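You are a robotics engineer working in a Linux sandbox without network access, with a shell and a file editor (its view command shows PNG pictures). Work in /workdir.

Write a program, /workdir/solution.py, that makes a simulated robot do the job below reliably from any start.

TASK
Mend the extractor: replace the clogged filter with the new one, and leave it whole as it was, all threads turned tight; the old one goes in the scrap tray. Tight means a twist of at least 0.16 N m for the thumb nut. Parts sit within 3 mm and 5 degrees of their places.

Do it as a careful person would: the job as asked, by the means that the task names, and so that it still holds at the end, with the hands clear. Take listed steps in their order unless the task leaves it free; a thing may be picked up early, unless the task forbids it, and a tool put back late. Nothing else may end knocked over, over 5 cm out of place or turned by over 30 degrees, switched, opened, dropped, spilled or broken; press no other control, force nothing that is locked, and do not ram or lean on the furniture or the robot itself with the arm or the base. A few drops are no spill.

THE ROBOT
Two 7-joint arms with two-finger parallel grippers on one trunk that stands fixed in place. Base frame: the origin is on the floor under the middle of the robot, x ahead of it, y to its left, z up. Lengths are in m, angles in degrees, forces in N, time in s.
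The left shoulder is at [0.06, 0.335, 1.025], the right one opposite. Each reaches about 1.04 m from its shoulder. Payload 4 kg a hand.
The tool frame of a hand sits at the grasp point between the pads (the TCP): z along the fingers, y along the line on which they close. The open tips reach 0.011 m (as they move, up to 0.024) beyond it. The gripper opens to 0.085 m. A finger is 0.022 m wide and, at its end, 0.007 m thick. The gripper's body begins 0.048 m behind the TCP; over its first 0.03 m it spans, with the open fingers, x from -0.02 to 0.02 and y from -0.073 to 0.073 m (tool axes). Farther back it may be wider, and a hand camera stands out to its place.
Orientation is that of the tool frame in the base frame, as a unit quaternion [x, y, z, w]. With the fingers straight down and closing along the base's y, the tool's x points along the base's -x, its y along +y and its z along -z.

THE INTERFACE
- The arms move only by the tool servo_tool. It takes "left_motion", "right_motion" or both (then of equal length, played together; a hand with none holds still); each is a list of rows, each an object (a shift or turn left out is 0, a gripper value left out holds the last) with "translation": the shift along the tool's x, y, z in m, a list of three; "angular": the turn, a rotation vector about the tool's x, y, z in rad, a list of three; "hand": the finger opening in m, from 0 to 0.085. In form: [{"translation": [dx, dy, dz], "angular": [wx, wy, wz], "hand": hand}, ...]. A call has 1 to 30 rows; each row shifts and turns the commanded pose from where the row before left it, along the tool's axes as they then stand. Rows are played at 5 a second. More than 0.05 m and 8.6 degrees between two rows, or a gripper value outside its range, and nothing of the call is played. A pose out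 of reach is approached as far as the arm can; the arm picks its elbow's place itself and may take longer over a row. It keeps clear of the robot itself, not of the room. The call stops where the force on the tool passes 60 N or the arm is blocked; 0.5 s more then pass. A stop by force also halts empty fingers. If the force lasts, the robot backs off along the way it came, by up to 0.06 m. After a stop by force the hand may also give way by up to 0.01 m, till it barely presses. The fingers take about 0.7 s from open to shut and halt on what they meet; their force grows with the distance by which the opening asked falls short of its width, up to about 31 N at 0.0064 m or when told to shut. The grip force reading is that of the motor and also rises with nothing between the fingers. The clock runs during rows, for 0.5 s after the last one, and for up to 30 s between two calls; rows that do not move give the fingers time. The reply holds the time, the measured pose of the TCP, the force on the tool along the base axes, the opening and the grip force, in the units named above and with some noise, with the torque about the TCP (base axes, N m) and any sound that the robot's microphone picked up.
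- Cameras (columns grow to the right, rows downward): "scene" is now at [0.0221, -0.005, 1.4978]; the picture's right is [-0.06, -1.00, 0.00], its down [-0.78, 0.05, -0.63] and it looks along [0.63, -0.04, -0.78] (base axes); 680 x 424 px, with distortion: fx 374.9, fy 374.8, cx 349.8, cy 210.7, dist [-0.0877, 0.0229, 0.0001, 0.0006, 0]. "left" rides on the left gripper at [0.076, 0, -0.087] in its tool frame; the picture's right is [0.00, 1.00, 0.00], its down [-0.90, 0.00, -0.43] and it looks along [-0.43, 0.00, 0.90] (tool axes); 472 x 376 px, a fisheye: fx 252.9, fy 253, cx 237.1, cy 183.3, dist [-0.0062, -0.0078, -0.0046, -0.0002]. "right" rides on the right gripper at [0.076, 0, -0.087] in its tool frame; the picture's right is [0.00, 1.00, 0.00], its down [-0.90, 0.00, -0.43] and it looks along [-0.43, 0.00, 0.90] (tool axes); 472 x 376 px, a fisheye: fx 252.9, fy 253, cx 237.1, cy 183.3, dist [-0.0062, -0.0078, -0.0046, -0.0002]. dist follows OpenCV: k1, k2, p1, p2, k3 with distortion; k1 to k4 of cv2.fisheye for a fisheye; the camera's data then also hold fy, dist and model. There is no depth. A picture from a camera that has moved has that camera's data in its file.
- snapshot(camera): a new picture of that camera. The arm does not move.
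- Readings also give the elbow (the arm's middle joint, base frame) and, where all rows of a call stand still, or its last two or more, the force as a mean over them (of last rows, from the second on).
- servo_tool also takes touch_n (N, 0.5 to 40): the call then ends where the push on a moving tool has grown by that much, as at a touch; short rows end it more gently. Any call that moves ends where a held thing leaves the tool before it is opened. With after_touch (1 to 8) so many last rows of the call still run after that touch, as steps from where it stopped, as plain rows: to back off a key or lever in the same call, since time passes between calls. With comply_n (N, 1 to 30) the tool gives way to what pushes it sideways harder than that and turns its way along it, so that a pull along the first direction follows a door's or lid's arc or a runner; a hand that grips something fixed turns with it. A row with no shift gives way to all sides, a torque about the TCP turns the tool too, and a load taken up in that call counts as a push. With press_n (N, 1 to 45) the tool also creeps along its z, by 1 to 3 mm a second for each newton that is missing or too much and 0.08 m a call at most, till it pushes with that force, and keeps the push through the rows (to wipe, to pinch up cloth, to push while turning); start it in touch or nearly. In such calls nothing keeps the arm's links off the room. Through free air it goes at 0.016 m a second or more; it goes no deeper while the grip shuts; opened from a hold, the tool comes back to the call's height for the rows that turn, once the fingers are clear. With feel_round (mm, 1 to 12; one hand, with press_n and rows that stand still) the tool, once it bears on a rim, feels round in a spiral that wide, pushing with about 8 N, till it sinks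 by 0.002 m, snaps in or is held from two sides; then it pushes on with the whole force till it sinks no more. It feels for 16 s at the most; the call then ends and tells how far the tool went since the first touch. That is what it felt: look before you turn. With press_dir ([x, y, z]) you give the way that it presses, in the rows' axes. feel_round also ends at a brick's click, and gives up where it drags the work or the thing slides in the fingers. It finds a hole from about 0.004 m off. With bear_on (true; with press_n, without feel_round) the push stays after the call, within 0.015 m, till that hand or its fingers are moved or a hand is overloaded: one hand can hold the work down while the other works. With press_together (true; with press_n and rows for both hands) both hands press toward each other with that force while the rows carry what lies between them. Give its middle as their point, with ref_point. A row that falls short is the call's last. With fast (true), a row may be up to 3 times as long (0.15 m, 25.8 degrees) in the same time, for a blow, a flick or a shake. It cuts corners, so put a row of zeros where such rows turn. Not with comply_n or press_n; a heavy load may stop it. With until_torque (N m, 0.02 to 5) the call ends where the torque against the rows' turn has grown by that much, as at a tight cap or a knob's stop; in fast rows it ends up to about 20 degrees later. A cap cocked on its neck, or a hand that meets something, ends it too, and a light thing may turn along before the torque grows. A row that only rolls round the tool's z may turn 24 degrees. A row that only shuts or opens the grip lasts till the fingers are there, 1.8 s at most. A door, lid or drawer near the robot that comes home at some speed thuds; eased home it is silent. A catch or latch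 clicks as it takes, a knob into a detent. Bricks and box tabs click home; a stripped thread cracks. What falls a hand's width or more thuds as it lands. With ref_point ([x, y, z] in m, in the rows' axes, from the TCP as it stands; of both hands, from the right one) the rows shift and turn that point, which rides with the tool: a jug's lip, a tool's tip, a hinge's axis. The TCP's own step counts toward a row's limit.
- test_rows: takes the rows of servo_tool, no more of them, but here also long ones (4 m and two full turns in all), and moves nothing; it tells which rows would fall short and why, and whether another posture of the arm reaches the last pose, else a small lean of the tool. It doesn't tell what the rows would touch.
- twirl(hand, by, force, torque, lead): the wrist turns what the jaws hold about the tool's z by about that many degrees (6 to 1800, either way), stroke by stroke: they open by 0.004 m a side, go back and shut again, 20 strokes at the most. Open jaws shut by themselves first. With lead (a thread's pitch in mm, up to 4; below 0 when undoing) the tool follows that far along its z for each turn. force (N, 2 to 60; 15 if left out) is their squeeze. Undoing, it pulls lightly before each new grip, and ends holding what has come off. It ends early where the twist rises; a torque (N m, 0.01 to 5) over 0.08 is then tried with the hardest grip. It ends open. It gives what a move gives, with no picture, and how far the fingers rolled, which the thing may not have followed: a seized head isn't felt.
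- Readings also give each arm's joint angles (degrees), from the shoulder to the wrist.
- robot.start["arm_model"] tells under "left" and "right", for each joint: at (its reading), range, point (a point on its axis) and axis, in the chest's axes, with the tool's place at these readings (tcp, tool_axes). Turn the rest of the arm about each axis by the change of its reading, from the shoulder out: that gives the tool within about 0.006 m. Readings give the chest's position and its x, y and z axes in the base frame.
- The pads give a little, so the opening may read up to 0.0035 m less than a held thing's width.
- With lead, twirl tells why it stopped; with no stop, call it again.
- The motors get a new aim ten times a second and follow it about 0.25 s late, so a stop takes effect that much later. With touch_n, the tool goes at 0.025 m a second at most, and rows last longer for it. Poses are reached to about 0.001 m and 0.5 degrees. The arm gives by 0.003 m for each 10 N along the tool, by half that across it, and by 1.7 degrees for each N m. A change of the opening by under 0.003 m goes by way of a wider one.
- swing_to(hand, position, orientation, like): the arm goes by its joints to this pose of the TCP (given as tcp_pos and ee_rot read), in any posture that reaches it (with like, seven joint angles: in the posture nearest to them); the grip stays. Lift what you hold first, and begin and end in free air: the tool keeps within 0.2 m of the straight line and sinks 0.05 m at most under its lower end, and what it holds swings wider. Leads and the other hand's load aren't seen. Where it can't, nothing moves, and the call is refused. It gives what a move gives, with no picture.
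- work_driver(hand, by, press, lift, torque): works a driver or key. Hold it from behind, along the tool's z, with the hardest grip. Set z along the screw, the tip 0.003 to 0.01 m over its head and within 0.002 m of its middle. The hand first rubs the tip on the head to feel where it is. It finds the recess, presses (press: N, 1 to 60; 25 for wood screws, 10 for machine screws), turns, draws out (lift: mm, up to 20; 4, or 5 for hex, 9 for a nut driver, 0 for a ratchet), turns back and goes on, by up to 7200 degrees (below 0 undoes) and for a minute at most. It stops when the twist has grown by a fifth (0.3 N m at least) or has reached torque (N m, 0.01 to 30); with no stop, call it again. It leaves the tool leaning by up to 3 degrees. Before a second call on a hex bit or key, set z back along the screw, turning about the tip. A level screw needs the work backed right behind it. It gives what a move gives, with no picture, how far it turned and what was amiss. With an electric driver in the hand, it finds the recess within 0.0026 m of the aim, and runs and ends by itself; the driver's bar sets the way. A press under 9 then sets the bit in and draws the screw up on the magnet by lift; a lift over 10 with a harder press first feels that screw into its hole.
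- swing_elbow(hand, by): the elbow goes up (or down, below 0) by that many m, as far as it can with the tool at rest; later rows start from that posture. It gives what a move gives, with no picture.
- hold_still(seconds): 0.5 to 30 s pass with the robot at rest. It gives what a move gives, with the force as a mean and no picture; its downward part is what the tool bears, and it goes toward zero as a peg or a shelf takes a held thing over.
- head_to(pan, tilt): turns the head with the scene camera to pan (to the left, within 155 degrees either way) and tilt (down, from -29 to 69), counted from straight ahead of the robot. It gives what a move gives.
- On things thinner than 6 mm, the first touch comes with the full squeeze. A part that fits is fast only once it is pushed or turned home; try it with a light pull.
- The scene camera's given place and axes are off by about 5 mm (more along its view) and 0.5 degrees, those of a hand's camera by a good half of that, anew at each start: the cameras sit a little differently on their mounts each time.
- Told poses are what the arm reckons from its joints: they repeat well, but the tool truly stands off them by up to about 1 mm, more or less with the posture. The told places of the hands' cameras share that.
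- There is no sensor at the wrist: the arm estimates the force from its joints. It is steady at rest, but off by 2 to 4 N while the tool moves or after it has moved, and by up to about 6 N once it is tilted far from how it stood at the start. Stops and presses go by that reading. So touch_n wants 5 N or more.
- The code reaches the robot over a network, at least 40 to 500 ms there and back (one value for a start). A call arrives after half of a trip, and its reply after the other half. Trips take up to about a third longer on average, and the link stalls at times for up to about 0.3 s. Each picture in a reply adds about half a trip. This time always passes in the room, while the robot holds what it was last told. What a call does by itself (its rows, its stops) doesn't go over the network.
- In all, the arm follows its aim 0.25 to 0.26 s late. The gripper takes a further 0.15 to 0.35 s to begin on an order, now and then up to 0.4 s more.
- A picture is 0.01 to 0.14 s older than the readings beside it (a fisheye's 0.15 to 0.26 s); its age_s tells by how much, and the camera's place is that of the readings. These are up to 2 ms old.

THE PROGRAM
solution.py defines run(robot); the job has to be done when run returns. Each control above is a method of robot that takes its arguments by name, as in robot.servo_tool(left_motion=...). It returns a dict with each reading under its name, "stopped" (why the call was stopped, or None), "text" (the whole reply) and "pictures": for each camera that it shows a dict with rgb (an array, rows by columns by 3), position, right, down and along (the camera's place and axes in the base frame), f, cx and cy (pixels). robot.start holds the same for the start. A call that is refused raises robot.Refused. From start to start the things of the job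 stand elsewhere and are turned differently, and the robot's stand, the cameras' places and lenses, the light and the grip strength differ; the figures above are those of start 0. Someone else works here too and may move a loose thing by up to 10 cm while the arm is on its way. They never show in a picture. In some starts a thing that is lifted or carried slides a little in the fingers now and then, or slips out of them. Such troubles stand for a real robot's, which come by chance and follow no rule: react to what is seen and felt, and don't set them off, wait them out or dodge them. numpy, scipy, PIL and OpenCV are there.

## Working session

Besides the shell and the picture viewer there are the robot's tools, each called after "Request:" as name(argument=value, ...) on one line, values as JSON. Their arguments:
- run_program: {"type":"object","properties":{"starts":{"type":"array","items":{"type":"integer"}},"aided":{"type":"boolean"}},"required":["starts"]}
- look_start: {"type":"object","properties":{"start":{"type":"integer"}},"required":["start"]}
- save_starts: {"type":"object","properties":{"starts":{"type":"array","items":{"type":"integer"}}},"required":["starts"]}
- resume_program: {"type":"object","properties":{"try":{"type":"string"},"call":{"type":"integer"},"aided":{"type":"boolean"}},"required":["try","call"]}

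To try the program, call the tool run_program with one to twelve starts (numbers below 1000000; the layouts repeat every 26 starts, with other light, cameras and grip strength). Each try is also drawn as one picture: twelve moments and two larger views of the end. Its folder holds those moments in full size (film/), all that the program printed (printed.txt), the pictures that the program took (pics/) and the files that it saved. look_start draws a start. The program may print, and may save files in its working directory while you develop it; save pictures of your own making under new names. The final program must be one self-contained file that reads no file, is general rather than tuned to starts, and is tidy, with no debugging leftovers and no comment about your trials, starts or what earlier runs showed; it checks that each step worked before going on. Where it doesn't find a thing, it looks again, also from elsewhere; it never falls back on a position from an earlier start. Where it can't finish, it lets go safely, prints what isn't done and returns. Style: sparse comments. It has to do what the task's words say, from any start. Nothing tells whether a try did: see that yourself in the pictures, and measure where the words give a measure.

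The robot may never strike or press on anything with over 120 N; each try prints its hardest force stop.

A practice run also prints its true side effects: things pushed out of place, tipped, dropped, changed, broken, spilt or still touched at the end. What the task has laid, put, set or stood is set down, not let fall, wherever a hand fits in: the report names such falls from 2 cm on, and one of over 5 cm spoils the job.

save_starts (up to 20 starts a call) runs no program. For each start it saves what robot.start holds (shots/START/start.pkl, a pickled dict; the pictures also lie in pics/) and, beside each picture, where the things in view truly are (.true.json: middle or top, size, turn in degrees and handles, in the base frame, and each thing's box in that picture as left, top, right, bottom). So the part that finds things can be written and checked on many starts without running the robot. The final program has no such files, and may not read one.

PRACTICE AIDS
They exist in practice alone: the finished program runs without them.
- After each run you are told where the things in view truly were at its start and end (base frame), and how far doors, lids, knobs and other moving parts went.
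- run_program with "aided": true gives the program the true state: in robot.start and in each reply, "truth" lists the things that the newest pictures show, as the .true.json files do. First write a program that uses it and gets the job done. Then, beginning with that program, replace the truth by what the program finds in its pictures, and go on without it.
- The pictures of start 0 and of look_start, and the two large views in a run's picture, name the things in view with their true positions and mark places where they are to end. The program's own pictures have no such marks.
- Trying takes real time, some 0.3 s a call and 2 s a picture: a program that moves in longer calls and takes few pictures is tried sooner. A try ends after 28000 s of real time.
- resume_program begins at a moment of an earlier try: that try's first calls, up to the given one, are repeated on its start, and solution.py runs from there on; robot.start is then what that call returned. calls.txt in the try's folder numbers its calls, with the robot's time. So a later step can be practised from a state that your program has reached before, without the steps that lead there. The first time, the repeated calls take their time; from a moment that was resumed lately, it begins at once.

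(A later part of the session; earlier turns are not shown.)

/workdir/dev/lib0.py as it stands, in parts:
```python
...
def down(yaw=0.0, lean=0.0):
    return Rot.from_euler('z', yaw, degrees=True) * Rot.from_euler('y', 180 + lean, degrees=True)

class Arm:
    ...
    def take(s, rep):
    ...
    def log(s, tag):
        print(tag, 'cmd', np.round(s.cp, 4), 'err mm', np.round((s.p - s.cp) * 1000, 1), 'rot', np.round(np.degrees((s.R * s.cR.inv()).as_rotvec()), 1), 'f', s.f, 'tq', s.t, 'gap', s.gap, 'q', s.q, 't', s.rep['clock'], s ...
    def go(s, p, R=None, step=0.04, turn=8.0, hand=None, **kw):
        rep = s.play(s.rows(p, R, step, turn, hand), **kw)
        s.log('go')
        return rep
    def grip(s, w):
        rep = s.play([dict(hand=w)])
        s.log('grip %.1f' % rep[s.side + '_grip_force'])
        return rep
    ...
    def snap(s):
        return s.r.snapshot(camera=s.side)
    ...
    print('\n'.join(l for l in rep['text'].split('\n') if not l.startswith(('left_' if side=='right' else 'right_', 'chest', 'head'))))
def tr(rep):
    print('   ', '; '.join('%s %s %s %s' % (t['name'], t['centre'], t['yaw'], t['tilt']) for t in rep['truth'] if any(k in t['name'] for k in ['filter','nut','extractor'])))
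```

```bash
cd /workdir; cat $(ls -d runs/* | tail -1)/printed.txt | sed 's/  */ /g' | cut -c1-260
```

```text
go cmd [0.42 0.38 1.05] err mm [-0.5 0.5 0.5] rot [-0.1 -0.1 0.3] f [ 1.4 1. -1.5] tq [-0.11 0.25 -0.02] gap 0.0851 q [-10.4 8.1 -2.5 96.9 0.2 74.9 97.6] t 3.3 
go cmd [ 0.648 -0.028 0.89 ] err mm [ 0.1 -0.3 1.4] rot [-0.1 0.1 0.2] f [ 0.8 -0.1 -0.2] tq [-0.01 0.08 0. ] gap 0.0399 q [ 19.6 58.9 -24.2 42.4 20.8 81.8 54.3] t 7.4 
go cmd [ 0.648 -0.028 0.85 ] err mm [ 0.3 -0.3 0.3] rot [-0.2 0.2 0.2] f [-1.2 0.9 0.7] tq [-0.15 -0.24 0.02] gap 0.0395 q [ 19.3 60.8 -23.7 46.1 21.2 76.6 53.5] t 8.7 
roll 203 cmd [ 0.648 -0.028 0.85 ] err mm [-0.4 -0.8 -0.6] rot [-0.1 -0.1 -0. ] f [ 0.5 1. -1.3] tq [-0.18 0.14 0.05] gap 0.0395 q [ 43.8 63.9 51.3 49. -44.8 82.2 -120.9] t 14.1 
grip 30.9 cmd [ 0.648 -0.028 0.85 ] err mm [-0.7 -0.7 -0.2] rot [-0.1 -0.1 -0. ] f [-1.6 1.1 -0.6] tq [-0.15 0.1 0.05] gap 0.0255 q [ 43.8 63.8 51.3 49. -44.8 82.3 -120.9] t 15.6 
roll -300 cmd [ 0.648 -0.028 0.8508] err mm [-0.7 -0.2 -0.1] rot [-0. 0.1 0.3] f [-3. 2. -1.6] tq [-0.14 -0.03 -0.03] gap 0.0255 q [ 10.7 68.2 -57.7 46. 51.9 84.4 138.2] t 21.3 
grip 0.0 cmd [ 0.648 -0.028 0.8508] err mm [ 0.6 -0.5 1. ] rot [-0. 0.1 -0.3] f [ 0.2 0.2 -0.9] tq [-0.15 -0.08 0. ] gap 0.0357 q [ 10.9 68.2 -57.5 45.6 51.7 84.6 138.1] t 22.8 
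roll 300 cmd [ 0.648 -0.028 0.8508] err mm [ 0.3 -0.5 0.7] rot [ 0.1 -0.2 -0.2] f [ 0.9 1.7 -0.8] tq [-0.28 0.16 -0.02] gap 0.0357 q [ 45.6 65.8 59.2 49.2 -51.9 85. -118.5] t 28.5 
grip 30.9 cmd [ 0.648 -0.028 0.8508] err mm [-0.3 -0.5 -0. ] rot [ 0.2 -0. 0.1] f [-1.8 0.8 -1.1] tq [-0.07 0.17 -0.03] gap 0.0255 q [ 45.5 65.8 59. 49.1 -51.8 85.1 -118.4] t 29.9 
roll -300 cmd [ 0.648 -0.028 0.8517] err mm [-0.3 -0.5 0.1] rot [0. 0. 0.3] f [-3.4 0.9 -2.3] tq [ 0.2 -0.02 0.03] gap 0.0255 q [ 10.8 68.1 -57.7 46. 52. 84.4 138.3] t 35.6 
grip 0.1 cmd [ 0.648 -0.028 0.8517] err mm [ 0.2 -1.2 0.9] rot [ 0. -0. -0.2] f [ 0.7 0. -0.2] tq [ 0.07 0.07 -0.03] gap 0.0357 q [ 10.8 68. -57.5 45.8 51.8 84.5 138.1] t 37.1 
roll 300 cmd [ 0.648 -0.028 0.8517] err mm [-0.2 -0.3 1.5] rot [ 0.1 -0.1 -0.2] f [-0.1 -0.4 -0.8] tq [ 0.04 0.11 -0.02] gap 0.0357 q [ 45.7 65.8 59.6 48.9 -52.1 85.4 -118.7] t 42.7 
grip 31.1 cmd [ 0.648 -0.028 0.8517] err mm [-0.2 -0.4 1. ] rot [ 0.2 -0. 0.1] f [ 0.6 0.2 -0.5] tq [-0.17 0.16 -0.02] gap 0.0255 q [ 45.6 65.8 59.4 48.9 -51.9 85.3 -118.5] t 44.2 
roll -300 cmd [ 0.648 -0.028 0.8525] err mm [-0.3 -0.5 0.9] rot [-0.2 -0.2 0.2] f [ 0.9 1. -1.1] tq [-0.16 0.11 0.06] gap 0.0255 q [ 11.3 67.2 -55.2 46.2 49.9 83.7 138.8] t 49.8 
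grip 0.0 cmd [ 0.648 -0.028 0.8525] err mm [ 0.4 -0.5 1.3] rot [-0.1 0.2 0.2] f [ 1.4 0.9 -0.3] tq [-0.1 0.11 -0.1 ] gap 0.0364 q [ 11.5 67.4 -55.1 45.1 49.6 84.4 139.3] t 51.4 
roll 300 cmd [ 0.648 -0.028 0.8525] err mm [0.2 0.3 1.8] rot [ 0.1 -0.2 -0.4] f [-0.5 1.5 -1.2] tq [-0.23 -0.25 -0.05] gap 0.0364 q [ 43.8 63.7 51.9 48.6 -45.4 82.8 -121.2] t 56.9 
grip 31.1 cmd [ 0.648 -0.028 0.8525] err mm [-0.1 -0.7 1.5] rot [ 0.1 -0.1 -0.2] f [0. 1.3 0.7] tq [-0.12 0.04 0.07] gap 0.0255 q [ 43.7 63.7 51.8 48.7 -45.3 82.9 -121. ] t 58.5 
roll -300 cmd [ 0.648 -0.028 0.8533] err mm [-0.3 -0.4 1.6] rot [-0.1 -0.1 0. ] f [-3. 0.6 0. ] tq [-0.05 -0.13 -0.01] gap 0.0255 q [ 11.2 67.1 -55.3 46. 49.8 83.8 138.8] t 64.1 
grip 0.0 cmd [ 0.648 -0.028 0.8533] err mm [ 0. -0.8 1.9] rot [-0.1 -0.1 0. ] f [-0.7 -0.1 -0.3] tq [-0.08 -0.14 -0.01] gap 0.0364 q [ 11.3 67.1 -55.2 45.9 49.7 83.9 138.9] t 65.6 
roll 300 cmd [ 0.648 -0.028 0.8533] err mm [ 0.1 -0.7 2.1] rot [ 0. -0.3 -0.3] f [ 0.4 0.2 -1. ] tq [-0.11 -0.02 0.01] gap 0.0364 q [ 44. 63.6 52.3 49. -45.6 82.8 -120.8] t 71.2 
grip 30.6 cmd [ 0.648 -0.028 0.8533] err mm [-0.3 -0.5 2. ] rot [ 0.1 -0.1 -0. ] f [-2.2 0.2 -0.6] tq [0.03 0.04 0.11] gap 0.0255 q [ 43.9 63.6 52.1 48.8 -45.5 82.9 -120.7] t 72.7 
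roll -300 cmd [ 0.648 -0.028 0.8542] err mm [-0.2 -0.4 1.9] rot [ 0. -0.1 0.3] f [-3. -0.6 -0.2] tq [ 0.08 0.01 -0.12] gap 0.0255 q [ 11.2 67.1 -55.5 45.8 49.8 84.1 139.1] t 78.4 
grip 0.0 cmd [ 0.648 -0.028 0.8542] err mm [ 0.3 -0.8 2.3] rot [ 0. -0.1 -0.2] f [0.1 0.1 0.1] tq [-0.07 -0.04 -0.08] gap 0.0364 q [ 11.3 67.1 -55.3 45.7 49.6 84. 138.7] t 79.9 
roll 300 cmd [ 0.648 -0.028 0.8542] err mm [-0.1 -0.5 2.7] rot [ 0.2 -0. -0.2] f [-0.3 0.8 -0.6] tq [-0.22 -0.1 -0.06] gap 0.0364 q [ 44.4 64.1 54.3 48.6 -47.4 83.9 -120.3] t 85.5 
grip 30.9 cmd [ 0.648 -0.028 0.8542] err mm [-0.3 -0.8 2.1] rot [ 0.1 -0.1 -0. ] f [-1.1 0.2 -0.2] tq [0. 0.06 0. ] gap 0.0255 q [ 44.3 64.1 54.2 48.6 -47.3 83.9 -120.1] t 87.0 
roll -300 cmd [ 0.648 -0.028 0.855] err mm [-0.4 -0.6 2.3] rot [ 0.1 -0.1 0.4] f [-3. 1.4 -3. ] tq [-0.07 0.12 -0.01] gap 0.0252 q [ 10. 69. -62.4 45.9 56. 86.4 137.3] t 92.5 
go cmd [ 0.648 -0.028 0.857] err mm [-0.4 -0.7 0.3] rot [0.2 0. 0.5] f [-3.1 1.6 -4. ] tq [-0.04 0.12 0.01] gap 0.0252 q [ 9.9 69.1 -62.5 45.9 55.9 86.3 137.5] t 93.6 
 new filter [0.57, -0.232, 0.752] 46.0 0; filter guard [0.648, 0.045, 0.83] -90.0 0; thumb nut [0.648, 0.118, 0.831] -90.0 0; thumb nut [0.648, -0.028, 0.836] -96.0 0; clogged filter [0.648, 0.045, 0.804] -90.0 0; fume extractor [0.648, 0.045, 0.787] -90.0 0
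go cmd [ 0.648 -0.028 0.855] err mm [-0.3 -0.7 2.3] rot [0.2 0. 0.4] f [-2.4 2.6 -2.7] tq [-0.21 0.29 0.08] gap 0.0252 q [ 9.9 69.1 -62.5 45.8 55.9 86.4 137.5] t 95.3 
grip 0.1 cmd [ 0.648 -0.028 0.855] err mm [ 0.6 -0.5 2.9] rot [-0.3 -0. 0. ] f [ 0.3 -0.8 -0.2] tq [ 0.02 -0.04 -0.03] gap 0.0364 q [ 10.5 69.1 -61.9 44.9 55.8 86.9 137.3] t 96.8 
roll 300 cmd [ 0.648 -0.028 0.855] err mm [ 0.1 -0.4 2.8] rot [-0.1 -0.1 -0. ] f [-0.3 0.8 -1.1] tq [-0.1 -0.1 -0.12] gap 0.0364 q [ 44.3 64.1 54.5 48.3 -47.3 84.2 -120.2] t 102.4 
grip 30.6 cmd [ 0.648 -0.028 0.855] err mm [ 0.1 -0.4 2.5] rot [-0.1 -0.1 -0. ] f [-0.6 1.3 -0.2] tq [-0.2 -0.09 -0.07] gap 0.0252 q [ 44.3 64.2 54.3 48.3 -47.2 84.1 -120.3] t 103.9 
roll -300 cmd [ 0.648 -0.028 0.8558] err mm [ 0.1 -0.6 2.4] rot [-0.1 -0.1 -0.1] f [-1.5 -0.6 -2.5] tq [ 0.21 -0.13 -0.04] gap 0.0252 q [ 10.2 68.9 -62.1 45.5 55.9 86.6 137. ] t 109.5 
go cmd [ 0.648 -0.028 0.8578] err mm [ 0.2 -0.6 0.4] rot [-0.1 -0.1 -0.1] f [-0.7 0. -6. ] tq [ 0.2 -0.19 -0.05] gap 0.0252 q [ 10.2 68.9 -62. 45.5 55.7 86.6 137.1] t 110.6 
 new filter [0.57, -0.232, 0.752] 46.0 0; filter guard [0.648, 0.045, 0.83] -90.0 0; thumb nut [0.648, 0.118, 0.831] -90.0 0; thumb nut [0.648, -0.028, 0.837] -157.0 0; clogged filter [0.648, 0.045, 0.804] -90.0 0; fume extractor [0.648, 0.045, 0.787] -90.0 0
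go cmd [ 0.648 -0.028 0.8558] err mm [ 0.2 -0.6 2.4] rot [-0.1 -0.1 0. ] f [-2.2 -0.9 -3.9] tq [ 0.17 -0.21 -0.07] gap 0.0252 q [ 10.3 68.9 -62. 45.5 55.7 86.5 137.1] t 112.3 
grip 0.0 cmd [ 0.648 -0.028 0.8558] err mm [ 0.2 -0.6 3.6] rot [-0.1 -0.1 0. ] f [ 0. -0.8 0. ] tq [ 0. -0.08 -0.05] gap 0.0364 q [ 10.3 68.8 -62. 45.4 55.7 86.7 137.1] t 113.8 
roll 300 cmd [ 0.648 -0.028 0.8558] err mm [ 0.7 -0.8 3.7] rot [-0. -0.2 0.1] f [ 0.1 0.7 -0.7] tq [-0.14 0.04 0.09] gap 0.0364 q [ 44.3 64.1 54.6 48.2 -47.3 84.2 -120.1] t 119.4 
grip 30.5 cmd [ 0.648 -0.028 0.8558] err mm [ 0.1 -0.3 3.7] rot [ 0. -0.3 0.1] f [-0.7 0.8 0.6] tq [-0.08 -0.2 -0.05] gap 0.0252 q [ 44.4 64. 54.4 48.4 -47.3 84.1 -120.1] t 121.2 
roll -300 cmd [ 0.648 -0.028 0.8567] err mm [ 0.6 -0.8 3.7] rot [ 0. -0.1 -0.1] f [ 0.9 0.7 -1.9] tq [-0.14 -0.03 -0.09] gap 0.0252 q [ 10.6 68.2 -59.9 45.3 53.6 85.9 137.9] t 126.8 
go cmd [ 0.648 -0.028 0.8587] err mm [ 0.3 -0.5 3.9] rot [-0.1 -0.1 -0.2] f [ 0.5 1.1 -0.3] tq [-0.23 -0.12 0.03] gap 0.0252 q [ 10.7 68. -59.7 45.1 53.5 86.1 137.8] t 127.9 
 new filter [0.57, -0.232, 0.752] 46.0 0; filter guard [0.648, 0.045, 0.83] -90.0 0; thumb nut [0.648, 0.118, 0.831] -90.0 0; thumb nut [0.649, -0.028, 0.84] 143.0 1; clogged filter [0.648, 0.045, 0.804] -90.0 0; fume extractor [0.648, 0.045, 0.787] -90.0 0
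go cmd [ 0.648 -0.028 0.8837] err mm [0. 0. 3.8] rot [ 0. -0.1 -0.1] f [ 1.2 0.5 -1.4] tq [-0.08 0.15 -0.09] gap 0.0252 q [ 11.5 66.5 -59.8 42.7 52.5 88.9 139. ] t 130.0 
 new filter [0.57, -0.232, 0.752] 46.0 0; filter guard [0.648, 0.045, 0.83] -90.0 0; thumb nut [0.648, 0.118, 0.831] -90.0 0; thumb nut [0.648, -0.028, 0.864] 143.0 1; clogged filter [0.648, 0.045, 0.804] -90.0 0; fume extractor [0.648, 0.045, 0.787] -90.0 0
roll 139 cmd [ 0.648 -0.028 0.8837] err mm [-0.1 -0.1 3.4] rot [-0. 0.1 0. ] f [ 1.8 0.4 -0.1] tq [-0.06 0.2 -0.09] gap 0.0252 q [ 38.8 59. 36.4 44.9 -30.8 83. 33.7] t 133.4 
go cmd [ 0.52 -0.06 0.8837] err mm [ 1. -0.4 3.8] rot [-0. 0.1 0.1] f [ 0.6 1.2 -0.8] tq [-0.2 0.05 -0.05] gap 0.0252 q [ 51.7 42.2 38.2 82.4 -27.3 64.8 38.7] t 135.8 
go cmd [ 0.52 -0.06 0.775] err mm [ 1. -0.1 3.8] rot [-0. 0.1 0.1] f [-0.3 0.6 0.3] tq [-0.23 -0.12 0.06] gap 0.0252 q [ 49.4 51. 33.5 87.9 -33.2 51.4 43.2] t 137.5 
 new filter [0.57, -0.232, 0.752] 46.0 0; filter guard [0.648, 0.045, 0.83] -90.0 0; thumb nut [0.648, 0.118, 0.831] -90.0 0; thumb nut [0.521, -0.06, 0.756] 4.0 0; clogged filter [0.648, 0.045, 0.804] -90.0 0; fume extractor [0.648, 0.045, 0.787] -90.0 0
go cmd [ 0.5209 -0.0599 0.7719] err mm [0. 0. 0.] rot [0. 0. 0.] f [-0.4 0. -0.3] tq [-0.12 -0.03 -0.03] gap 0.0252 q [ 49.2 51.6 33. 88. -33.5 50.6 43.4] t 140.3 stopped in row 6 (right hand): the force on the tool changed by as much as was asked; the command
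 new filter [0.57, -0.232, 0.752] 46.0 0; filter guard [0.648, 0.045, 0.83] -90.0 0; thumb nut [0.648, 0.118, 0.831] -90.0 0; thumb nut [0.521, -0.06, 0.749] 4.0 0; clogged filter [0.648, 0.045, 0.804] -90.0 0; fume extractor [0.648, 0.045, 0.787] -90.0 0
grip 0.0 cmd [ 0.5209 -0.0599 0.7719] err mm [0.1 0. 0. ] rot [-0. -0. -0.3] f [ 0.7 1. -0.4] tq [-0.22 0.05 0.06] gap 0.0451 q [ 49.2 51.6 33.1 88. -33.5 50.7 43.1] t 142.4 
go cmd [ 0.52 -0.06 0.8 ] err mm [ 0.1 -0.8 -0.1] rot [ 0. -0.1 -0.3] f [ 0.1 0.2 -0.1] tq [ 0.03 -0.06 0. ] gap 0.0451 q [ 49.8 48.8 34.1 87.6 -31.6 53.4 41.8] t 143.5 
 new filter [0.57, -0.232, 0.752] 46.0 0; filter guard [0.648, 0.045, 0.83] -90.0 0; thumb nut [0.648, 0.118, 0.831] -90.0 0; thumb nut [0.521, -0.06, 0.749] 3.0 0; clogged filter [0.648, 0.045, 0.804] -90.0 0; fume extractor [0.648, 0.045, 0.787] -90.0 0
go cmd [ 0.52 -0.06 0.9 ] err mm [-0.9 -0.2 -1. ] rot [-0. -0. -0.3] f [-0.1 0.4 0.3] tq [-0.08 -0.15 -0.06] gap 0.0451 q [ 51.7 41.2 38.1 82. -26.3 66. 37.6] t 146.4 
 new filter [0.57, -0.232, 0.752] 46.0 0; filter guard [0.648, 0.045, 0.83] -90.0 0; thumb nut [0.648, 0.118, 0.831] -90.0 0; thumb nut [0.521, -0.06, 0.749] 3.0 0; clogged filter [0.648, 0.045, 0.804] -90.0 0; fume extractor [0.648, 0.045, 0.787] -90.0 0
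go cmd [ 0.42 -0.38 1.05] err mm [-3. -0.3 -0.4] rot [ 0. -0.2 -0.2] f [ 1.2 0.5 -0.6] tq [-0.12 0.05 -0.06] gap 0.0451 q [ 25.2 8.2 38.9 98.6 -5.4 74.9 104.8] t 149.9 
go cmd [0.648 0.118 0.89 ] err mm [0.9 1. 0.7] rot [-0. 0.2 0.2] f [-1.3 2.7 -2.6] tq [-0.42 0.02 0.05] gap 0.0399 q [17. 51. -6.3 56. 5. 73.4 67.4] t 152.8 
go cmd [0.648 0.118 0.85 ] err mm [0.8 0.2 0.4] rot [-0.2 -0. 0.2] f [ 1.5 3.2 -2.5] tq [-0.49 0.35 0.12] gap 0.0399 q [16.9 53.1 -6.3 59.4 5.3 67.8 67.1] t 154.2 
roll 82 cmd [0.648 0.118 0.85 ] err mm [1. 0.4 0.8] rot [-0.2 -0.2 0.2] f [-0.7 1.7 -2. ] tq [-0.25 0.07 -0.03] gap 0.0399 q [ -3. 67.8 -67.1 58.6 59.1 83.3 123.4] t 156.8 
grip 30.1 cmd [0.648 0.118 0.85 ] err mm [0.7 1.3 0.5] rot [-0.1 -0.2 0.5] f [-0.4 4.5 -1.3] tq [-0.25 0.16 -0.04] gap 0.0255 q [ -2.9 67.7 -66.9 58.5 59. 83.4 123.2] t 158.5 
roll -300 cmd [0.648 0.118 0.8508] err mm [ 0.3 -0.3 0.8] rot [-0.4 -0.2 0.6] f [-3.2 1.3 -4.7] tq [-0.22 0.22 0. ] gap 0.0255 q [ 43. 62.4 61.1 61.5 -52.2 81. -119.5] t 163.8 
grip 0.0 cmd [0.648 0.118 0.8508] err mm [ 0.3 -0.3 1. ] rot [-0.4 -0.2 0.7] f [-0.4 2.1 -2.5] tq [-0.2 0.08 0.02] gap 0.0364 q [ 43.1 62.3 61. 61.6 -52. 80.9 -119.7] t 166.2 
roll 300 cmd [0.648 0.118 0.8508] err mm [1.2 1. 1. ] rot [-0.3 -0.1 -0.1] f [ 1.1 3. -1.7] tq [-0.44 0.28 0.06] gap 0.0367 q [ -2.1 65.7 -61.9 58.4 54.3 81.1 125.6] t 171.8 
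grip 31.0 cmd [0.648 0.118 0.8508] err mm [1. 1.3 2. ] rot [-0.2 -0.1 0.1] f [-0.9 6.3 0.3] tq [-0.44 0.12 0.05] gap 0.0255 q [ -2. 65.6 -61.7 58.3 54.1 81.3 125.6] t 173.3 
roll -300 cmd [0.648 0.118 0.8517] err mm [ 0.4 -0.6 1.8] rot [-0.2 -0.2 0.2] f [-0.1 -1.1 -3.5] tq [-0.14 0.44 0.02] gap 0.0255 q [ 41.6 60.5 55.9 61.1 -47.4 79. -121.3] t 178.7 
grip 0.0 cmd [0.648 0.118 0.8517] err mm [1. 0.5 2.1] rot [-0.2 -0.1 0.2] f [-0.8 2.4 -1.4] tq [-0.35 0.11 0.11] gap 0.0367 q [ 41.4 60.5 55.8 61. -47.4 79. -121.2] t 180.4 
roll 300 cmd [0.648 0.118 0.8517] err mm [1.2 0.7 2.1] rot [-0.2 -0.1 0.1] f [-0.2 3.3 -2.9] tq [-0.4 0.16 0.17] gap 0.0367 q [ -0.5 63.1 -55.1 58.3 48.2 78.5 127.9] t 185.9 
grip 31.0 cmd [0.648 0.118 0.8517] err mm [0.9 1.1 2. ] rot [ 0. -0.1 0.3] f [-0.3 4.9 -1.5] tq [-0.26 0.26 0.12] gap 0.0255 q [ -0.3 63. -54.8 58.2 48.1 78.6 127.7] t 187.4 
roll -300 cmd [0.648 0.118 0.8525] err mm [ 0.4 -0.1 1.9] rot [-0.2 -0.2 0.6] f [-3.1 3. -2.7] tq [-0.41 0.31 0. ] gap 0.0255 q [ 44.7 64.9 68.3 61.4 -57.9 84.7 -117.3] t 192.8 
grip 0.1 cmd [0.648 0.118 0.8525] err mm [1.5 0.6 2. ] rot [-0.2 -0.3 0.1] f [ 0.3 1.8 -3.9] tq [-0.25 0.27 0.06] gap 0.0364 q [ 44.5 64.9 68.1 61.3 -57.8 84.5 -117. ] t 194.3 
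roll 300 cmd [0.648 0.118 0.8525] err mm [1.5 0.3 2.1] rot [-0.3 -0.1 -0.2] f [ 0.1 3.4 -1.7] tq [-0.53 0.2 0.12] gap 0.0364 q [ -1.7 64.9 -60.5 58.2 52.8 80.6 126.3] t 199.7 
grip 30.5 cmd [0.648 0.118 0.8525] err mm [0.8 1.4 2.6] rot [-0.1 -0.1 0.1] f [-0.8 4.3 0.3] tq [-0.23 0.17 0.12] gap 0.0255 q [ -1.6 64.8 -60.2 58. 52.6 80.9 126.1] t 201.2 
roll -300 cmd [0.648 0.118 0.8533] err mm [ 0.5 -0.5 2.9] rot [-0.4 -0.2 0.1] f [ 1.7 1.3 -2.7] tq [-0.42 0.43 0.11] gap 0.0255 q [ 43.1 62.2 61.6 61.2 -52.3 81.7 -119. ] t 206.6 
grip 0.0 cmd [0.648 0.118 0.8533] err mm [0.6 0.4 3.3] rot [ 0.1 -0.1 0.1] f [ 0.2 2.1 -1.8] tq [-0.24 0.22 0.06] gap 0.0364 q [ 43. 62.3 61.6 60.8 -51.9 81.8 -119.3] t 208.1 
roll 300 cmd [0.648 0.118 0.8533] err mm [0.8 0. 2.1] rot [-0.3 -0. 0.2] f [-0.8 3.4 -1.8] tq [-0.43 -0.1 0.09] gap 0.0364 q [ -1.9 65.4 -61.9 58. 53.9 81.5 125.5] t 213.7 
grip 31.2 cmd [0.648 0.118 0.8533] err mm [1.1 1.3 2.5] rot [-0.1 -0. 0.3] f [ 0.6 4.7 -0.9] tq [-0.21 0.11 0.02] gap 0.0255 q [ -1.9 65.3 -61.7 58. 53.9 81.6 125.5] t 215.2 
roll -300 cmd [0.648 0.118 0.8542] err mm [ 0.4 -0.3 2.5] rot [-0.1 -0.1 0.5] f [-2.2 1.4 -6. ] tq [-0.6 0.25 -0.02] gap 0.0252 q [ 44.6 64.8 68.3 61. -57.6 85. -117.5] t 220.6 
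grip 0.0 cmd [0.648 0.118 0.8542] err mm [0.7 0. 3.4] rot [-0. 0. -0.1] f [-0.1 2.4 -0.9] tq [-0.33 0.04 0.08] gap 0.0364 q [ 44.5 64.7 68.1 60.8 -57.3 85. -117.2] t 222.4 
roll 300 cmd [0.648 0.118 0.8542] err mm [0.8 0. 3.5] rot [-0.2 -0.1 0.2] f [ 0.8 3.5 -1.7] tq [-0.43 0.25 0.06] gap 0.0364 q [ -1.5 64.6 -60.2 58. 52.3 80.9 126.1] t 227.8 
grip 30.9 cmd [0.648 0.118 0.8542] err mm [0.6 1.5 3.3] rot [-0.1 -0. 0.3] f [-0.6 4. -0.5] tq [-0.12 0.22 0.14] gap 0.0252 q [ -1.5 64.5 -60. 58. 52.2 80.9 126.1] t 229.3 
roll -300 cmd [0.648 0.118 0.855] err mm [0.3 0.1 3.3] rot [-0.3 -0. 0.6] f [-4.5 3.2 -0.8] tq [-0.39 -0.14 0.01] gap 0.0252 q [ 43. 62.1 61.5 60.9 -51.9 81.9 -119.7] t 234.7 
go cmd [0.648 0.118 0.857] err mm [0.3 0. 1.3] rot [-0.3 -0. 0.3] f [-3. 2.6 -4.4] tq [-0.3 0.1 -0.01] gap 0.0252 q [ 43. 62. 61.4 60.9 -51.8 81.9 -119.6] t 235.8 
 new filter [0.57, -0.232, 0.752] 46.0 0; filter guard [0.648, 0.045, 0.83] -90.0 0; thumb nut [0.648, 0.118, 0.836] -95.0 0; thumb nut [0.521, -0.06, 0.749] 3.0 0; clogged filter [0.648, 0.045, 0.804] -90.0 0; fume extractor [0.648, 0.045, 0.787] -90.0 0
go cmd [0.648 0.118 0.855] err mm [0.4 0.1 3.3] rot [-0.3 -0. 0.3] f [-2.9 3. -2. ] tq [-0.3 0.36 0.01] gap 0.0252 q [ 42.9 62.1 61.3 60.7 -51.7 82. -119.6] t 237.5 
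grip 0.1 cmd [0.648 0.118 0.855] err mm [0.4 0.1 3.5] rot [-0.4 -0.1 0.3] f [0.8 2.3 0.4] tq [-0.28 0.29 -0.05] gap 0.0364 q [ 42.9 62. 61.2 60.9 -51.7 81.8 -119.5] t 239.4 
roll 300 cmd [0.648 0.118 0.855] err mm [ 0.6 -0.1 3.8] rot [-0.3 -0. 0.1] f [-0.5 3.6 -1.1] tq [-0.55 0.11 0.04] gap 0.0364 q [ -1.5 64.5 -60.3 57.9 52.3 81.1 126.3] t 244.9 
grip 30.9 cmd [0.648 0.118 0.855] err mm [0.6 1.3 3.3] rot [-0.2 0.1 0.3] f [-0.1 3.4 -1. ] tq [-0.28 0.23 0.06] gap 0.0252 q [ -1.5 64.5 -60. 57.9 52.2 81.1 126.1] t 246.4 
roll -300 cmd [0.648 0.118 0.8558] err mm [0.2 0.2 3.5] rot [0.1 0.1 0.5] f [-1.1 2.8 -3.2] tq [-0.32 0.51 -0.06] gap 0.0252 q [ 42.9 62. 61.3 60.5 -51.5 82.1 -120. ] t 251.8 
go cmd [0.648 0.118 0.8578] err mm [0.2 0.1 1.5] rot [0.2 0.2 0.3] f [-1.8 2.8 -7.4] tq [-0.35 0.37 -0.07] gap 0.0252 q [ 43. 62. 61.3 60.5 -51.3 82.1 -120. ] t 252.9 
 new filter [0.57, -0.232, 0.752] 46.0 0; filter guard [0.648, 0.045, 0.83] -90.0 0; thumb nut [0.649, 0.118, 0.837] -156.0 0; thumb nut [0.521, -0.06, 0.749] 3.0 0; clogged filter [0.648, 0.045, 0.804] -90.0 0; fume extractor [0.648, 0.045, 0.787] -90.0 0
go cmd [0.648 0.118 0.8558] err mm [0.7 0.4 3.4] rot [ 0.1 -0.1 0.2] f [-2.1 3. -5.7] tq [-0.38 0.14 -0.04] gap 0.0252 q [ 42.9 62. 61.2 60.4 -51.2 82. -119.9] t 254.6 
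grip 0.1 cmd [0.648 0.118 0.8558] err mm [0.7 0.4 3.6] rot [ 0.1 -0.1 0.2] f [ 0. 2.6 -0.9] tq [-0.36 0.26 -0.04] gap 0.0364 q [ 42.9 62. 61.2 60.5 -51.2 82. -119.9] t 256.5 
roll 300 cmd [0.648 0.118 0.8558] err mm [1. 0.4 4. ] rot [-0.5 -0.1 0.1] f [ 1.1 2.7 -0.9] tq [-0.31 0.38 0.01] gap 0.0364 q [ -2. 65.2 -62.2 57.9 54. 81.9 125.7] t 262.1 
grip 30.5 cmd [0.648 0.118 0.8558] err mm [0.7 1.5 3.8] rot [-0. -0. 0.2] f [ 1.1 5.9 -1.1] tq [-0.27 0.36 0.04] gap 0.0252 q [ -1.8 65.1 -61.9 57.8 54. 82.1 125.5] t 263.8 
roll -300 cmd [0.648 0.118 0.8567] err mm [0.4 0.2 4.4] rot [ 0.2 -0.1 0.5] f [-0.2 4.2 -0.5] tq [-0.41 0.04 0.04] gap 0.0252 q [ 44.2 63.7 66.3 60.6 -55.4 84.3 -118.4] t 269.3 
go cmd [0.648 0.118 0.8587] err mm [0.4 0. 4.5] rot [ 0.2 -0.2 0.2] f [ 2.4 4. -3. ] tq [-0.52 0.44 0. ] gap 0.0252 q [ 44.2 63.4 66.1 60.6 -55.2 84.3 -118.3] t 270.4 
 new filter [0.57, -0.232, 0.752] 46.0 0; filter guard [0.649, 0.045, 0.83] -90.0 0; thumb nut [0.649, 0.118, 0.84] 144.0 0; thumb nut [0.521, -0.06, 0.749] 3.0 0; clogged filter [0.649, 0.045, 0.804] -90.0 0; fume extractor [0.649, 0.045, 0.787] -90.0 0
go cmd [0.648 0.118 0.8837] err mm [1. 1. 4.5] rot [ 0.2 -0.2 0.2] f [ 1.5 1.3 -1.5] tq [-0.16 0.43 -0.13] gap 0.0252 q [ 43.6 61.7 66.4 58.4 -53.8 86.9 -119.4] t 272.5 
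 new filter [0.57, -0.232, 0.752] 46.0 0; filter guard [0.649, 0.045, 0.83] -90.0 0; thumb nut [0.65, 0.118, 0.865] 144.0 0; thumb nut [0.521, -0.06, 0.749] 3.0 0; clogged filter [0.649, 0.045, 0.804] -90.0 0; fume extractor [0.649, 0.045, 0.787] -90.0 0
roll 119 cmd [0.648 0.118 0.8837] err mm [0.6 0.7 4.1] rot [-0.2 -0.1 0.2] f [-0.2 3.7 0. ] tq [-0.52 0.06 -0.05] gap 0.0252 q [ 12.5 51.8 -17.1 56.6 13.8 73.1 -35.2] t 275.6 
go cmd [0.52 0.11 0.8837] err mm [ 0.6 -0.2 4.4] rot [-0.2 -0.4 0.3] f [ 2.2 1.6 -1.3] tq [-0.19 0.55 -0.17] gap 0.0252 q [ 14.7 36.9 -17.6 86.8 12.3 57.8 -43.4] t 277.3 
go cmd [0.52 0.11 0.775] err mm [ 0.6 -0.2 4.2] rot [-0.3 -0.1 0.3] f [ 1.1 2.2 -2.2] tq [-0.39 0.23 0.21] gap 0.0252 q [ 15.9 46.5 -15.4 92.3 16.1 43.2 -46.5] t 278.8 
 new filter [0.57, -0.232, 0.752] 46.0 0; filter guard [0.649, 0.045, 0.83] -90.0 0; thumb nut [0.519, 0.109, 0.756] 24.0 1; thumb nut [0.521, -0.06, 0.749] 3.0 0; clogged filter [0.649, 0.045, 0.804] -90.0 0; fume extractor [0.649, 0.045, 0.787] -90.0 0
go cmd [0.5205 0.1099 0.7722] err mm [0. 0. 0.] rot [0. 0. 0.] f [ 0. 4. -0.4] tq [-0.55 0.1 0.17] gap 0.0252 q [ 16.1 47.2 -15.1 92.5 16.3 42.3 -46.6] t 281.7 stopped in row 6 (left hand): the force on the tool changed by as much as was asked; the commanded p
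 new filter [0.57, -0.232, 0.752] 46.0 0; filter guard [0.649, 0.045, 0.83] -90.0 0; thumb nut [0.519, 0.109, 0.749] 24.0 0; thumb nut [0.521, -0.06, 0.749] 3.0 0; clogged filter [0.649, 0.045, 0.804] -90.0 0; fume extractor [0.649, 0.045, 0.787] -90.0 0
grip 0.0 cmd [0.5205 0.1099 0.7722] err mm [0. 0. 0.] rot [0. 0. 0.] f [ 0.1 3.9 -0.3] tq [-0.52 0.1 0.16] gap 0.0451 q [ 16.1 47.2 -15.1 92.4 16.3 42.3 -46.6] t 284.2 
go cmd [0.52 0.11 0.8 ] err mm [0.9 0.3 0.6] rot [-0.1 -0.1 0. ] f [ 1.2 4.4 -2.5] tq [-0.66 0.28 0. ] gap 0.0451 q [ 15.7 44.4 -15.8 91.7 15.3 45.8 -45.8] t 285.3 
 new filter [0.57, -0.232, 0.752] 46.0 0; filter guard [0.649, 0.045, 0.83] -90.0 0; thumb nut [0.519, 0.109, 0.749] 24.0 0; thumb nut [0.521, -0.06, 0.749] 3.0 0; clogged filter [0.649, 0.045, 0.804] -90.0 0; fume extractor [0.649, 0.045, 0.787] -90.0 0
go cmd [0.52 0.11 0.9 ] err mm [ 0.4 0.5 -0.6] rot [-0.1 -0.1 0. ] f [ 0.2 2.2 -2.2] tq [-0.15 0.11 -0.08] gap 0.0451 q [ 14.5 36.1 -17.7 86. 11.9 59.5 -43. ] t 287.4 
 new filter [0.57, -0.232, 0.752] 46.0 0; filter guard [0.649, 0.045, 0.83] -90.0 0; thumb nut [0.519, 0.109, 0.749] 24.0 0; thumb nut [0.521, -0.06, 0.749] 3.0 0; clogged filter [0.649, 0.045, 0.804] -90.0 0; fume extractor [0.649, 0.045, 0.787] -90.0 0
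```

```bash
cd /workdir; python3 - <<'E'
s=open('dev/lib0.py').read()
a=s.index("        print(tag, 'cmd'"); b=s.index('\n',a)
s=s[:a]+"        print(tag, np.round(s.p, 4).tolist(), 'e', np.round((s.p - s.cp) * 1000, 1).tolist(), 'f', s.f.tolist(), 'tz', s.t[2], 'gap', s.gap, 'q4,7', s.q[3], s.q[6], 't', s.rep['clock'], (s.rep['stopped'] or '')[:60], [v for k, v in s.rep.items() if 'sound' in k or 'heard' in k] or '')"+s[b:]
s=s.replace("for t in rep['truth'] if any(k in t['name'] for k in ['filter','nut','extractor'])","for t in rep['truth'] if any(k in t['name'] for k in keys)").replace("def tr(rep):","def tr(rep, keys=('filter','nut','extractor')):")
s+='''
def tip(P, R):
    return np.array(P) - R.apply([0, 0, 0.024])
'''
open('dev/lib0.py','w').write(s)
E
cat dev/lib0.py > solution.py; cat >> solution.py <<'E'

def run(robot):
    L, A = Arm(robot, 'left'), Arm(robot, 'right')
    c = np.array([0.649, 0.045, 0.0])
    L.go([0.42, 0.38, 1.0], down(90))
    robot.head_to(pan=0, tilt=50)
    robot.snapshot(camera='scene')
    R = down(-90, 12)
    print(R.as_matrix())
    A.go(tip(c + [0, 0, 0.90], R), R, hand=0.05); A.snap()
    A.go(tip(c + [0, 0, 0.86], R), R); A.snap()
    A.go(tip(c + [0, 0, 0.8275], R), R, step=0.01); A.snap()
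    A.grip(0); A.snap()
    A.go(A.cp + [0, 0, 0.008], step=0.004); tr(A.snap(), ['guard'])
    A.go(A.cp + [0, 0, 0.012], step=0.004); tr(A.snap(), ['guard'])
    A.go(A.cp + [0, 0, 0.015], step=0.01); A.snap()
    A.take(robot.hold_still(seconds=1)); A.log('hold')
    g = np.array([0.73, -0.17, 0])
    A.go(tip(g + [0, 0, 0.8625], R), R, step=0.03); tr(A.snap(), ['guard'])
    A.go(tip(g + [0, 0, 0.76], R), R, step=0.03)
    A.go(A.cp - [0, 0, 0.02], step=0.002, touch_n=6); tr(A.snap(), ['guard'])
    A.grip(0.05)
    A.go(A.cp + [0, 0, 0.05]); A.snap()
    A.go(A.cp + [0, 0, 0.1]); A.snap()
    for yaw, z in [(-90, 0.90), (-90, 0.85), (-180, 0.85), (0, 0.85)]:
        R = down(yaw, 12 if yaw == -90 else 0)
        A.go(tip(c + [0, 0, z], R), R, hand=0.085); A.snap()
    R = down(0, -35)
    A.go(tip(c + [-0.03, -0.04, 0.85], R), R); A.snap()
    A.go([0.45, -0.35, 1.0], down(-90))
    robot.snapshot(camera='scene')
    R = down(90, 0)
    L.go(tip(c + [0, 0, 0.87], R), R, hand=0.0); L.snap()
    L.go(tip(c + [0, 0, 0.825], R), R, hand=0.0)
    L.go(L.cp - [0, 0, 0.02], step=0.002, touch_n=5)
    L.go(tip(c + [0, 0, 0.825], R), R, hand=0.0)
    L.go(tip(c + [0, 0.04, 0.825], R), R, hand=0.0)
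    L.go(L.cp - [0, 0, 0.03], step=0.002, touch_n=5); L.snap()
    L.go(tip(c + [0, 0.04, 0.83], R), R, hand=0.0)
    L.go(tip(c + [0, 0.0, 0.83], R), R, hand=0.03); L.snap()
E
```

```text
(no output)
```

Request:
resume_program(try="006_start0", call=112, aided=true)

```text
start 0: the program ran to its end; ended at 369 s after 51 calls; force stops 0; side effects: none; picture: runs/007_start0/film.png
truly, at the start (base frame, m): new filter middle [0.57, -0.232, 0.752], turned 46.0 degrees; filter guard middle [0.648, 0.045, 0.83], turned -90.0 degrees; thumb nut middle [0.648, 0.118, 0.831], turned -90.0 degrees; thumb nut middle [0.648, -0.028, 0.831], turned -90.0 degrees; clogged filter middle [0.648, 0.045, 0.804], turned -90.0 degrees; scrap top [0.607, 0.272, 0.744], turned -86.0 degrees; scrap tray middle [0.607, 0.272, 0.755], turned -86.0 degrees; pink mailer left inner wall middle [0.598, -0.39, 0.741], turned to -0.0 degrees (shut 90.0, open 0.0); fume extractor middle [0.648, 0.045, 0.787], turned -90.0 degrees; pink mailer left front ear middle [0.52, -0.459, 0.741], turned to -0.0 degrees (shut 90.0, open 0.0); pink mailer left wall top middle [0.598, -0.42, 0.741], turned to -0.0 degrees (shut 90.0, open 0.0)
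truly, at the end (base frame, m): new filter middle [0.57, -0.232, 0.752], turned 46.0 degrees; filter guard middle [0.73, -0.17, 0.752], turned -90.0 degrees; thumb nut middle [0.519, 0.109, 0.749], turned 24.0 degrees; thumb nut middle [0.521, -0.06, 0.749], turned 3.0 degrees; clogged filter middle [0.649, 0.045, 0.804], turned -90.0 degrees; scrap top [0.607, 0.272, 0.744], turned -86.0 degrees; fume extractor middle [0.649, 0.045, 0.787], turned -90.0 degrees; pink mailer left inner wall middle [0.598, -0.39, 0.741], turned to -0.0 degrees (shut 90.0, open 0.0); scrap tray middle [0.607, 0.272, 0.755], turned -86.0 degrees; pink mailer left wall top middle [0.598, -0.42, 0.741], turned to -0.0 degrees (shut 90.0, open 0.0); pink mailer left outer wall middle [0.598, -0.451, 0.741], turned to -0.0 degrees (shut 90.0, open 0.0); pink mailer left back ear middle [0.676, -0.459, 0.741], turned to 0.0 degrees (shut 90.0, open 0.0); pink mailer left front ear middle [0.52, -0.459, 0.741], turned to -0.0 degrees (shut 90.0, open 0.0); leaflet middle [0.951, -0.065, 0.873], turned -77.0 degrees; pink mailer left lid wing middle [0.757, -0.466, 0.741], turned to 0.0 degrees (shut 90.0, open 0.0); pink mailer middle [0.598, -0.565, 0.741], turned -90.0 degrees
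truly, parts that move: pink mailer left inner wall turns from 90 (shut) to 0 (open) degrees: -0 at the start, -0 to -0 on the way, -0 at the end; pink mailer left front ear turns from 90 (shut) to 0 (open) degrees: -0 at the start, -0 to -0 on the way, -0 at the end; pink mailer left wall top turns from 90 (shut) to 0 (open) degrees: -0 at the start, -0 to -0 on the way, -0 at the end; pink mailer left outer wall turns from 90 (shut) to 0 (open) degrees: -0 at the start, -0 to -0 on the way, -0 at the end; pink mailer front wall turns from 90 (shut) to 0 (open) degrees: 0 at the start, 0 to 0 on the way, 0 at the end; pink mailer left back ear turns from 90 (shut) to 0 (open) degrees: 0 at the start, 0 to 0 on the way, 0 at the end; pink mailer right front ear turns from 90 (shut) to 0 (open) degrees: -0 at the start, -0 to -0 on the way, -0 at the end; pink mailer left lid wing turns from 90 (shut) to 0 (open) degrees: 0 at the start, 0 to 0 on the way, 0 at the end
4 73.9 t 314.4  
go [0.7293, -0.1747, 0.8861] e [-0.7, 0.3, 0.1] f [1.0, 1.4, -2.6] tz -0.08 gap 0.0234 q4,7 38.9 91.4 t 316.9  
    filter guard [0.729, -0.17, 0.864] -90.0 0
go [0.7298, -0.1754, 0.7842] e [-0.2, -0.4, 0.7] f [1.3, -0.2, -0.5] tz -0.03 gap 0.0234 q4,7 46.4 96.0 t 319.2  
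go [0.7301, -0.1753, 0.7743] e [0.0, 0.0, 0.0] f [1.1, 0.1, -0.4] tz 0.05 gap 0.0234 q4,7 46.5 96.2 t 322.0 stopped in row 9 (right hand): the force on the tool changed 
    filter guard [0.73, -0.17, 0.752] -90.0 0
grip 0.1 [0.7289, -0.1754, 0.7745] e [-1.2, -0.1, 0.2] f [1.2, 1.3, -0.8] tz 0.04 gap 0.0497 q4,7 46.8 96.2 t 324.0  
go [0.7298, -0.175, 0.824] e [-0.3, 0.3, -0.3] f [1.9, 0.3, 0.4] tz -0.06 gap 0.05 q4,7 44.3 94.0 t 325.4  
go [0.7297, -0.175, 0.9246] e [-0.4, 0.3, 0.3] f [0.9, 0.8, 0.1] tz 0.01 gap 0.0497 q4,7 33.5 88.8 t 327.6  
go [0.6494, 0.0408, 0.9229] e [0.4, 0.8, -0.6] f [-0.2, -0.4, 0.0] tz -0.07 gap 0.0851 q4,7 39.2 71.4 t 331.2  
go [0.6498, 0.0406, 0.8731] e [0.8, 0.6, -0.4] f [1.6, 0.5, -0.5] tz 0.03 gap 0.0851 q4,7 45.0 73.8 t 333.1  
go [0.649, 0.0452, 0.8733] e [0.0, 0.2, -0.7] f [1.3, 0.0, -2.0] tz -0.07 gap 0.0851 q4,7 27.1 -23.4 t 337.1  
go [0.6493, 0.0453, 0.8739] e [0.3, 0.3, -0.1] f [0.8, 1.6, -0.5] tz -0.07 gap 0.0851 q4,7 27.1 -175.2 t 343.4  
go [0.6243, -0.0073, 0.869] e [19.1, -12.3, -0.7] f [0.3, -1.0, -1.1] tz 0.03 gap 0.0851 q4,7 100.6 -125.0 t 346.9  
go [0.6175, -0.2728, 0.9593] e [167.5, 77.2, -40.7] f [1.0, -0.1, 0.3] tz -0.06 gap 0.0851 q4,7 85.2 -175.2 t 350.9  
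go [0.6479, 0.0435, 0.895] e [-1.1, -1.5, 1.0] f [-0.1, 1.8, -1.1] tz 0.0 gap 0.0 q4,7 44.8 51.8 t 354.7  
go [0.6479, 0.0426, 0.8504] e [-1.1, -2.4, 1.4] f [1.2, 2.8, -1.1] tz 0.11 gap 0.0 q4,7 49.2 50.6 t 356.5  
go [0.6479, 0.0429, 0.8401] e [0.0, 0.0, 0.0] f [0.3, 4.2, 0.8] tz 0.17 gap 0.0 q4,7 49.9 49.7 t 359.3 stopped in row 10 (left hand): the force on the tool changed 
go [0.6495, 0.045, 0.8483] e [0.5, 0.0, -0.7] f [1.8, 2.5, -2.1] tz 0.0 gap 0.0 q4,7 49.2 50.1 t 360.4  
go [0.6488, 0.0837, 0.8486] e [-0.2, -1.3, -0.4] f [-0.3, 1.8, -1.9] tz -0.05 gap 0.0 q4,7 55.0 52.0 t 361.5  
go [0.6499, 0.0853, 0.8274] e [0.0, 0.0, 0.0] f [0.7, 3.8, 0.1] tz 0.2 gap 0.0 q4,7 56.2 51.7 t 365.2 stopped in row 14 (left hand): the force on the tool changed 
go [0.6491, 0.0852, 0.8537] e [0.1, 0.2, -0.3] f [-0.9, 2.0, -0.7] tz -0.02 gap 0.0 q4,7 54.5 52.4 t 366.9  
go [0.6485, 0.0452, 0.8541] e [-0.5, 0.2, 0.1] f [0.1, 3.0, -2.6] tz 0.0 gap 0.0301 q4,7 48.9 50.8 t 368.5
```

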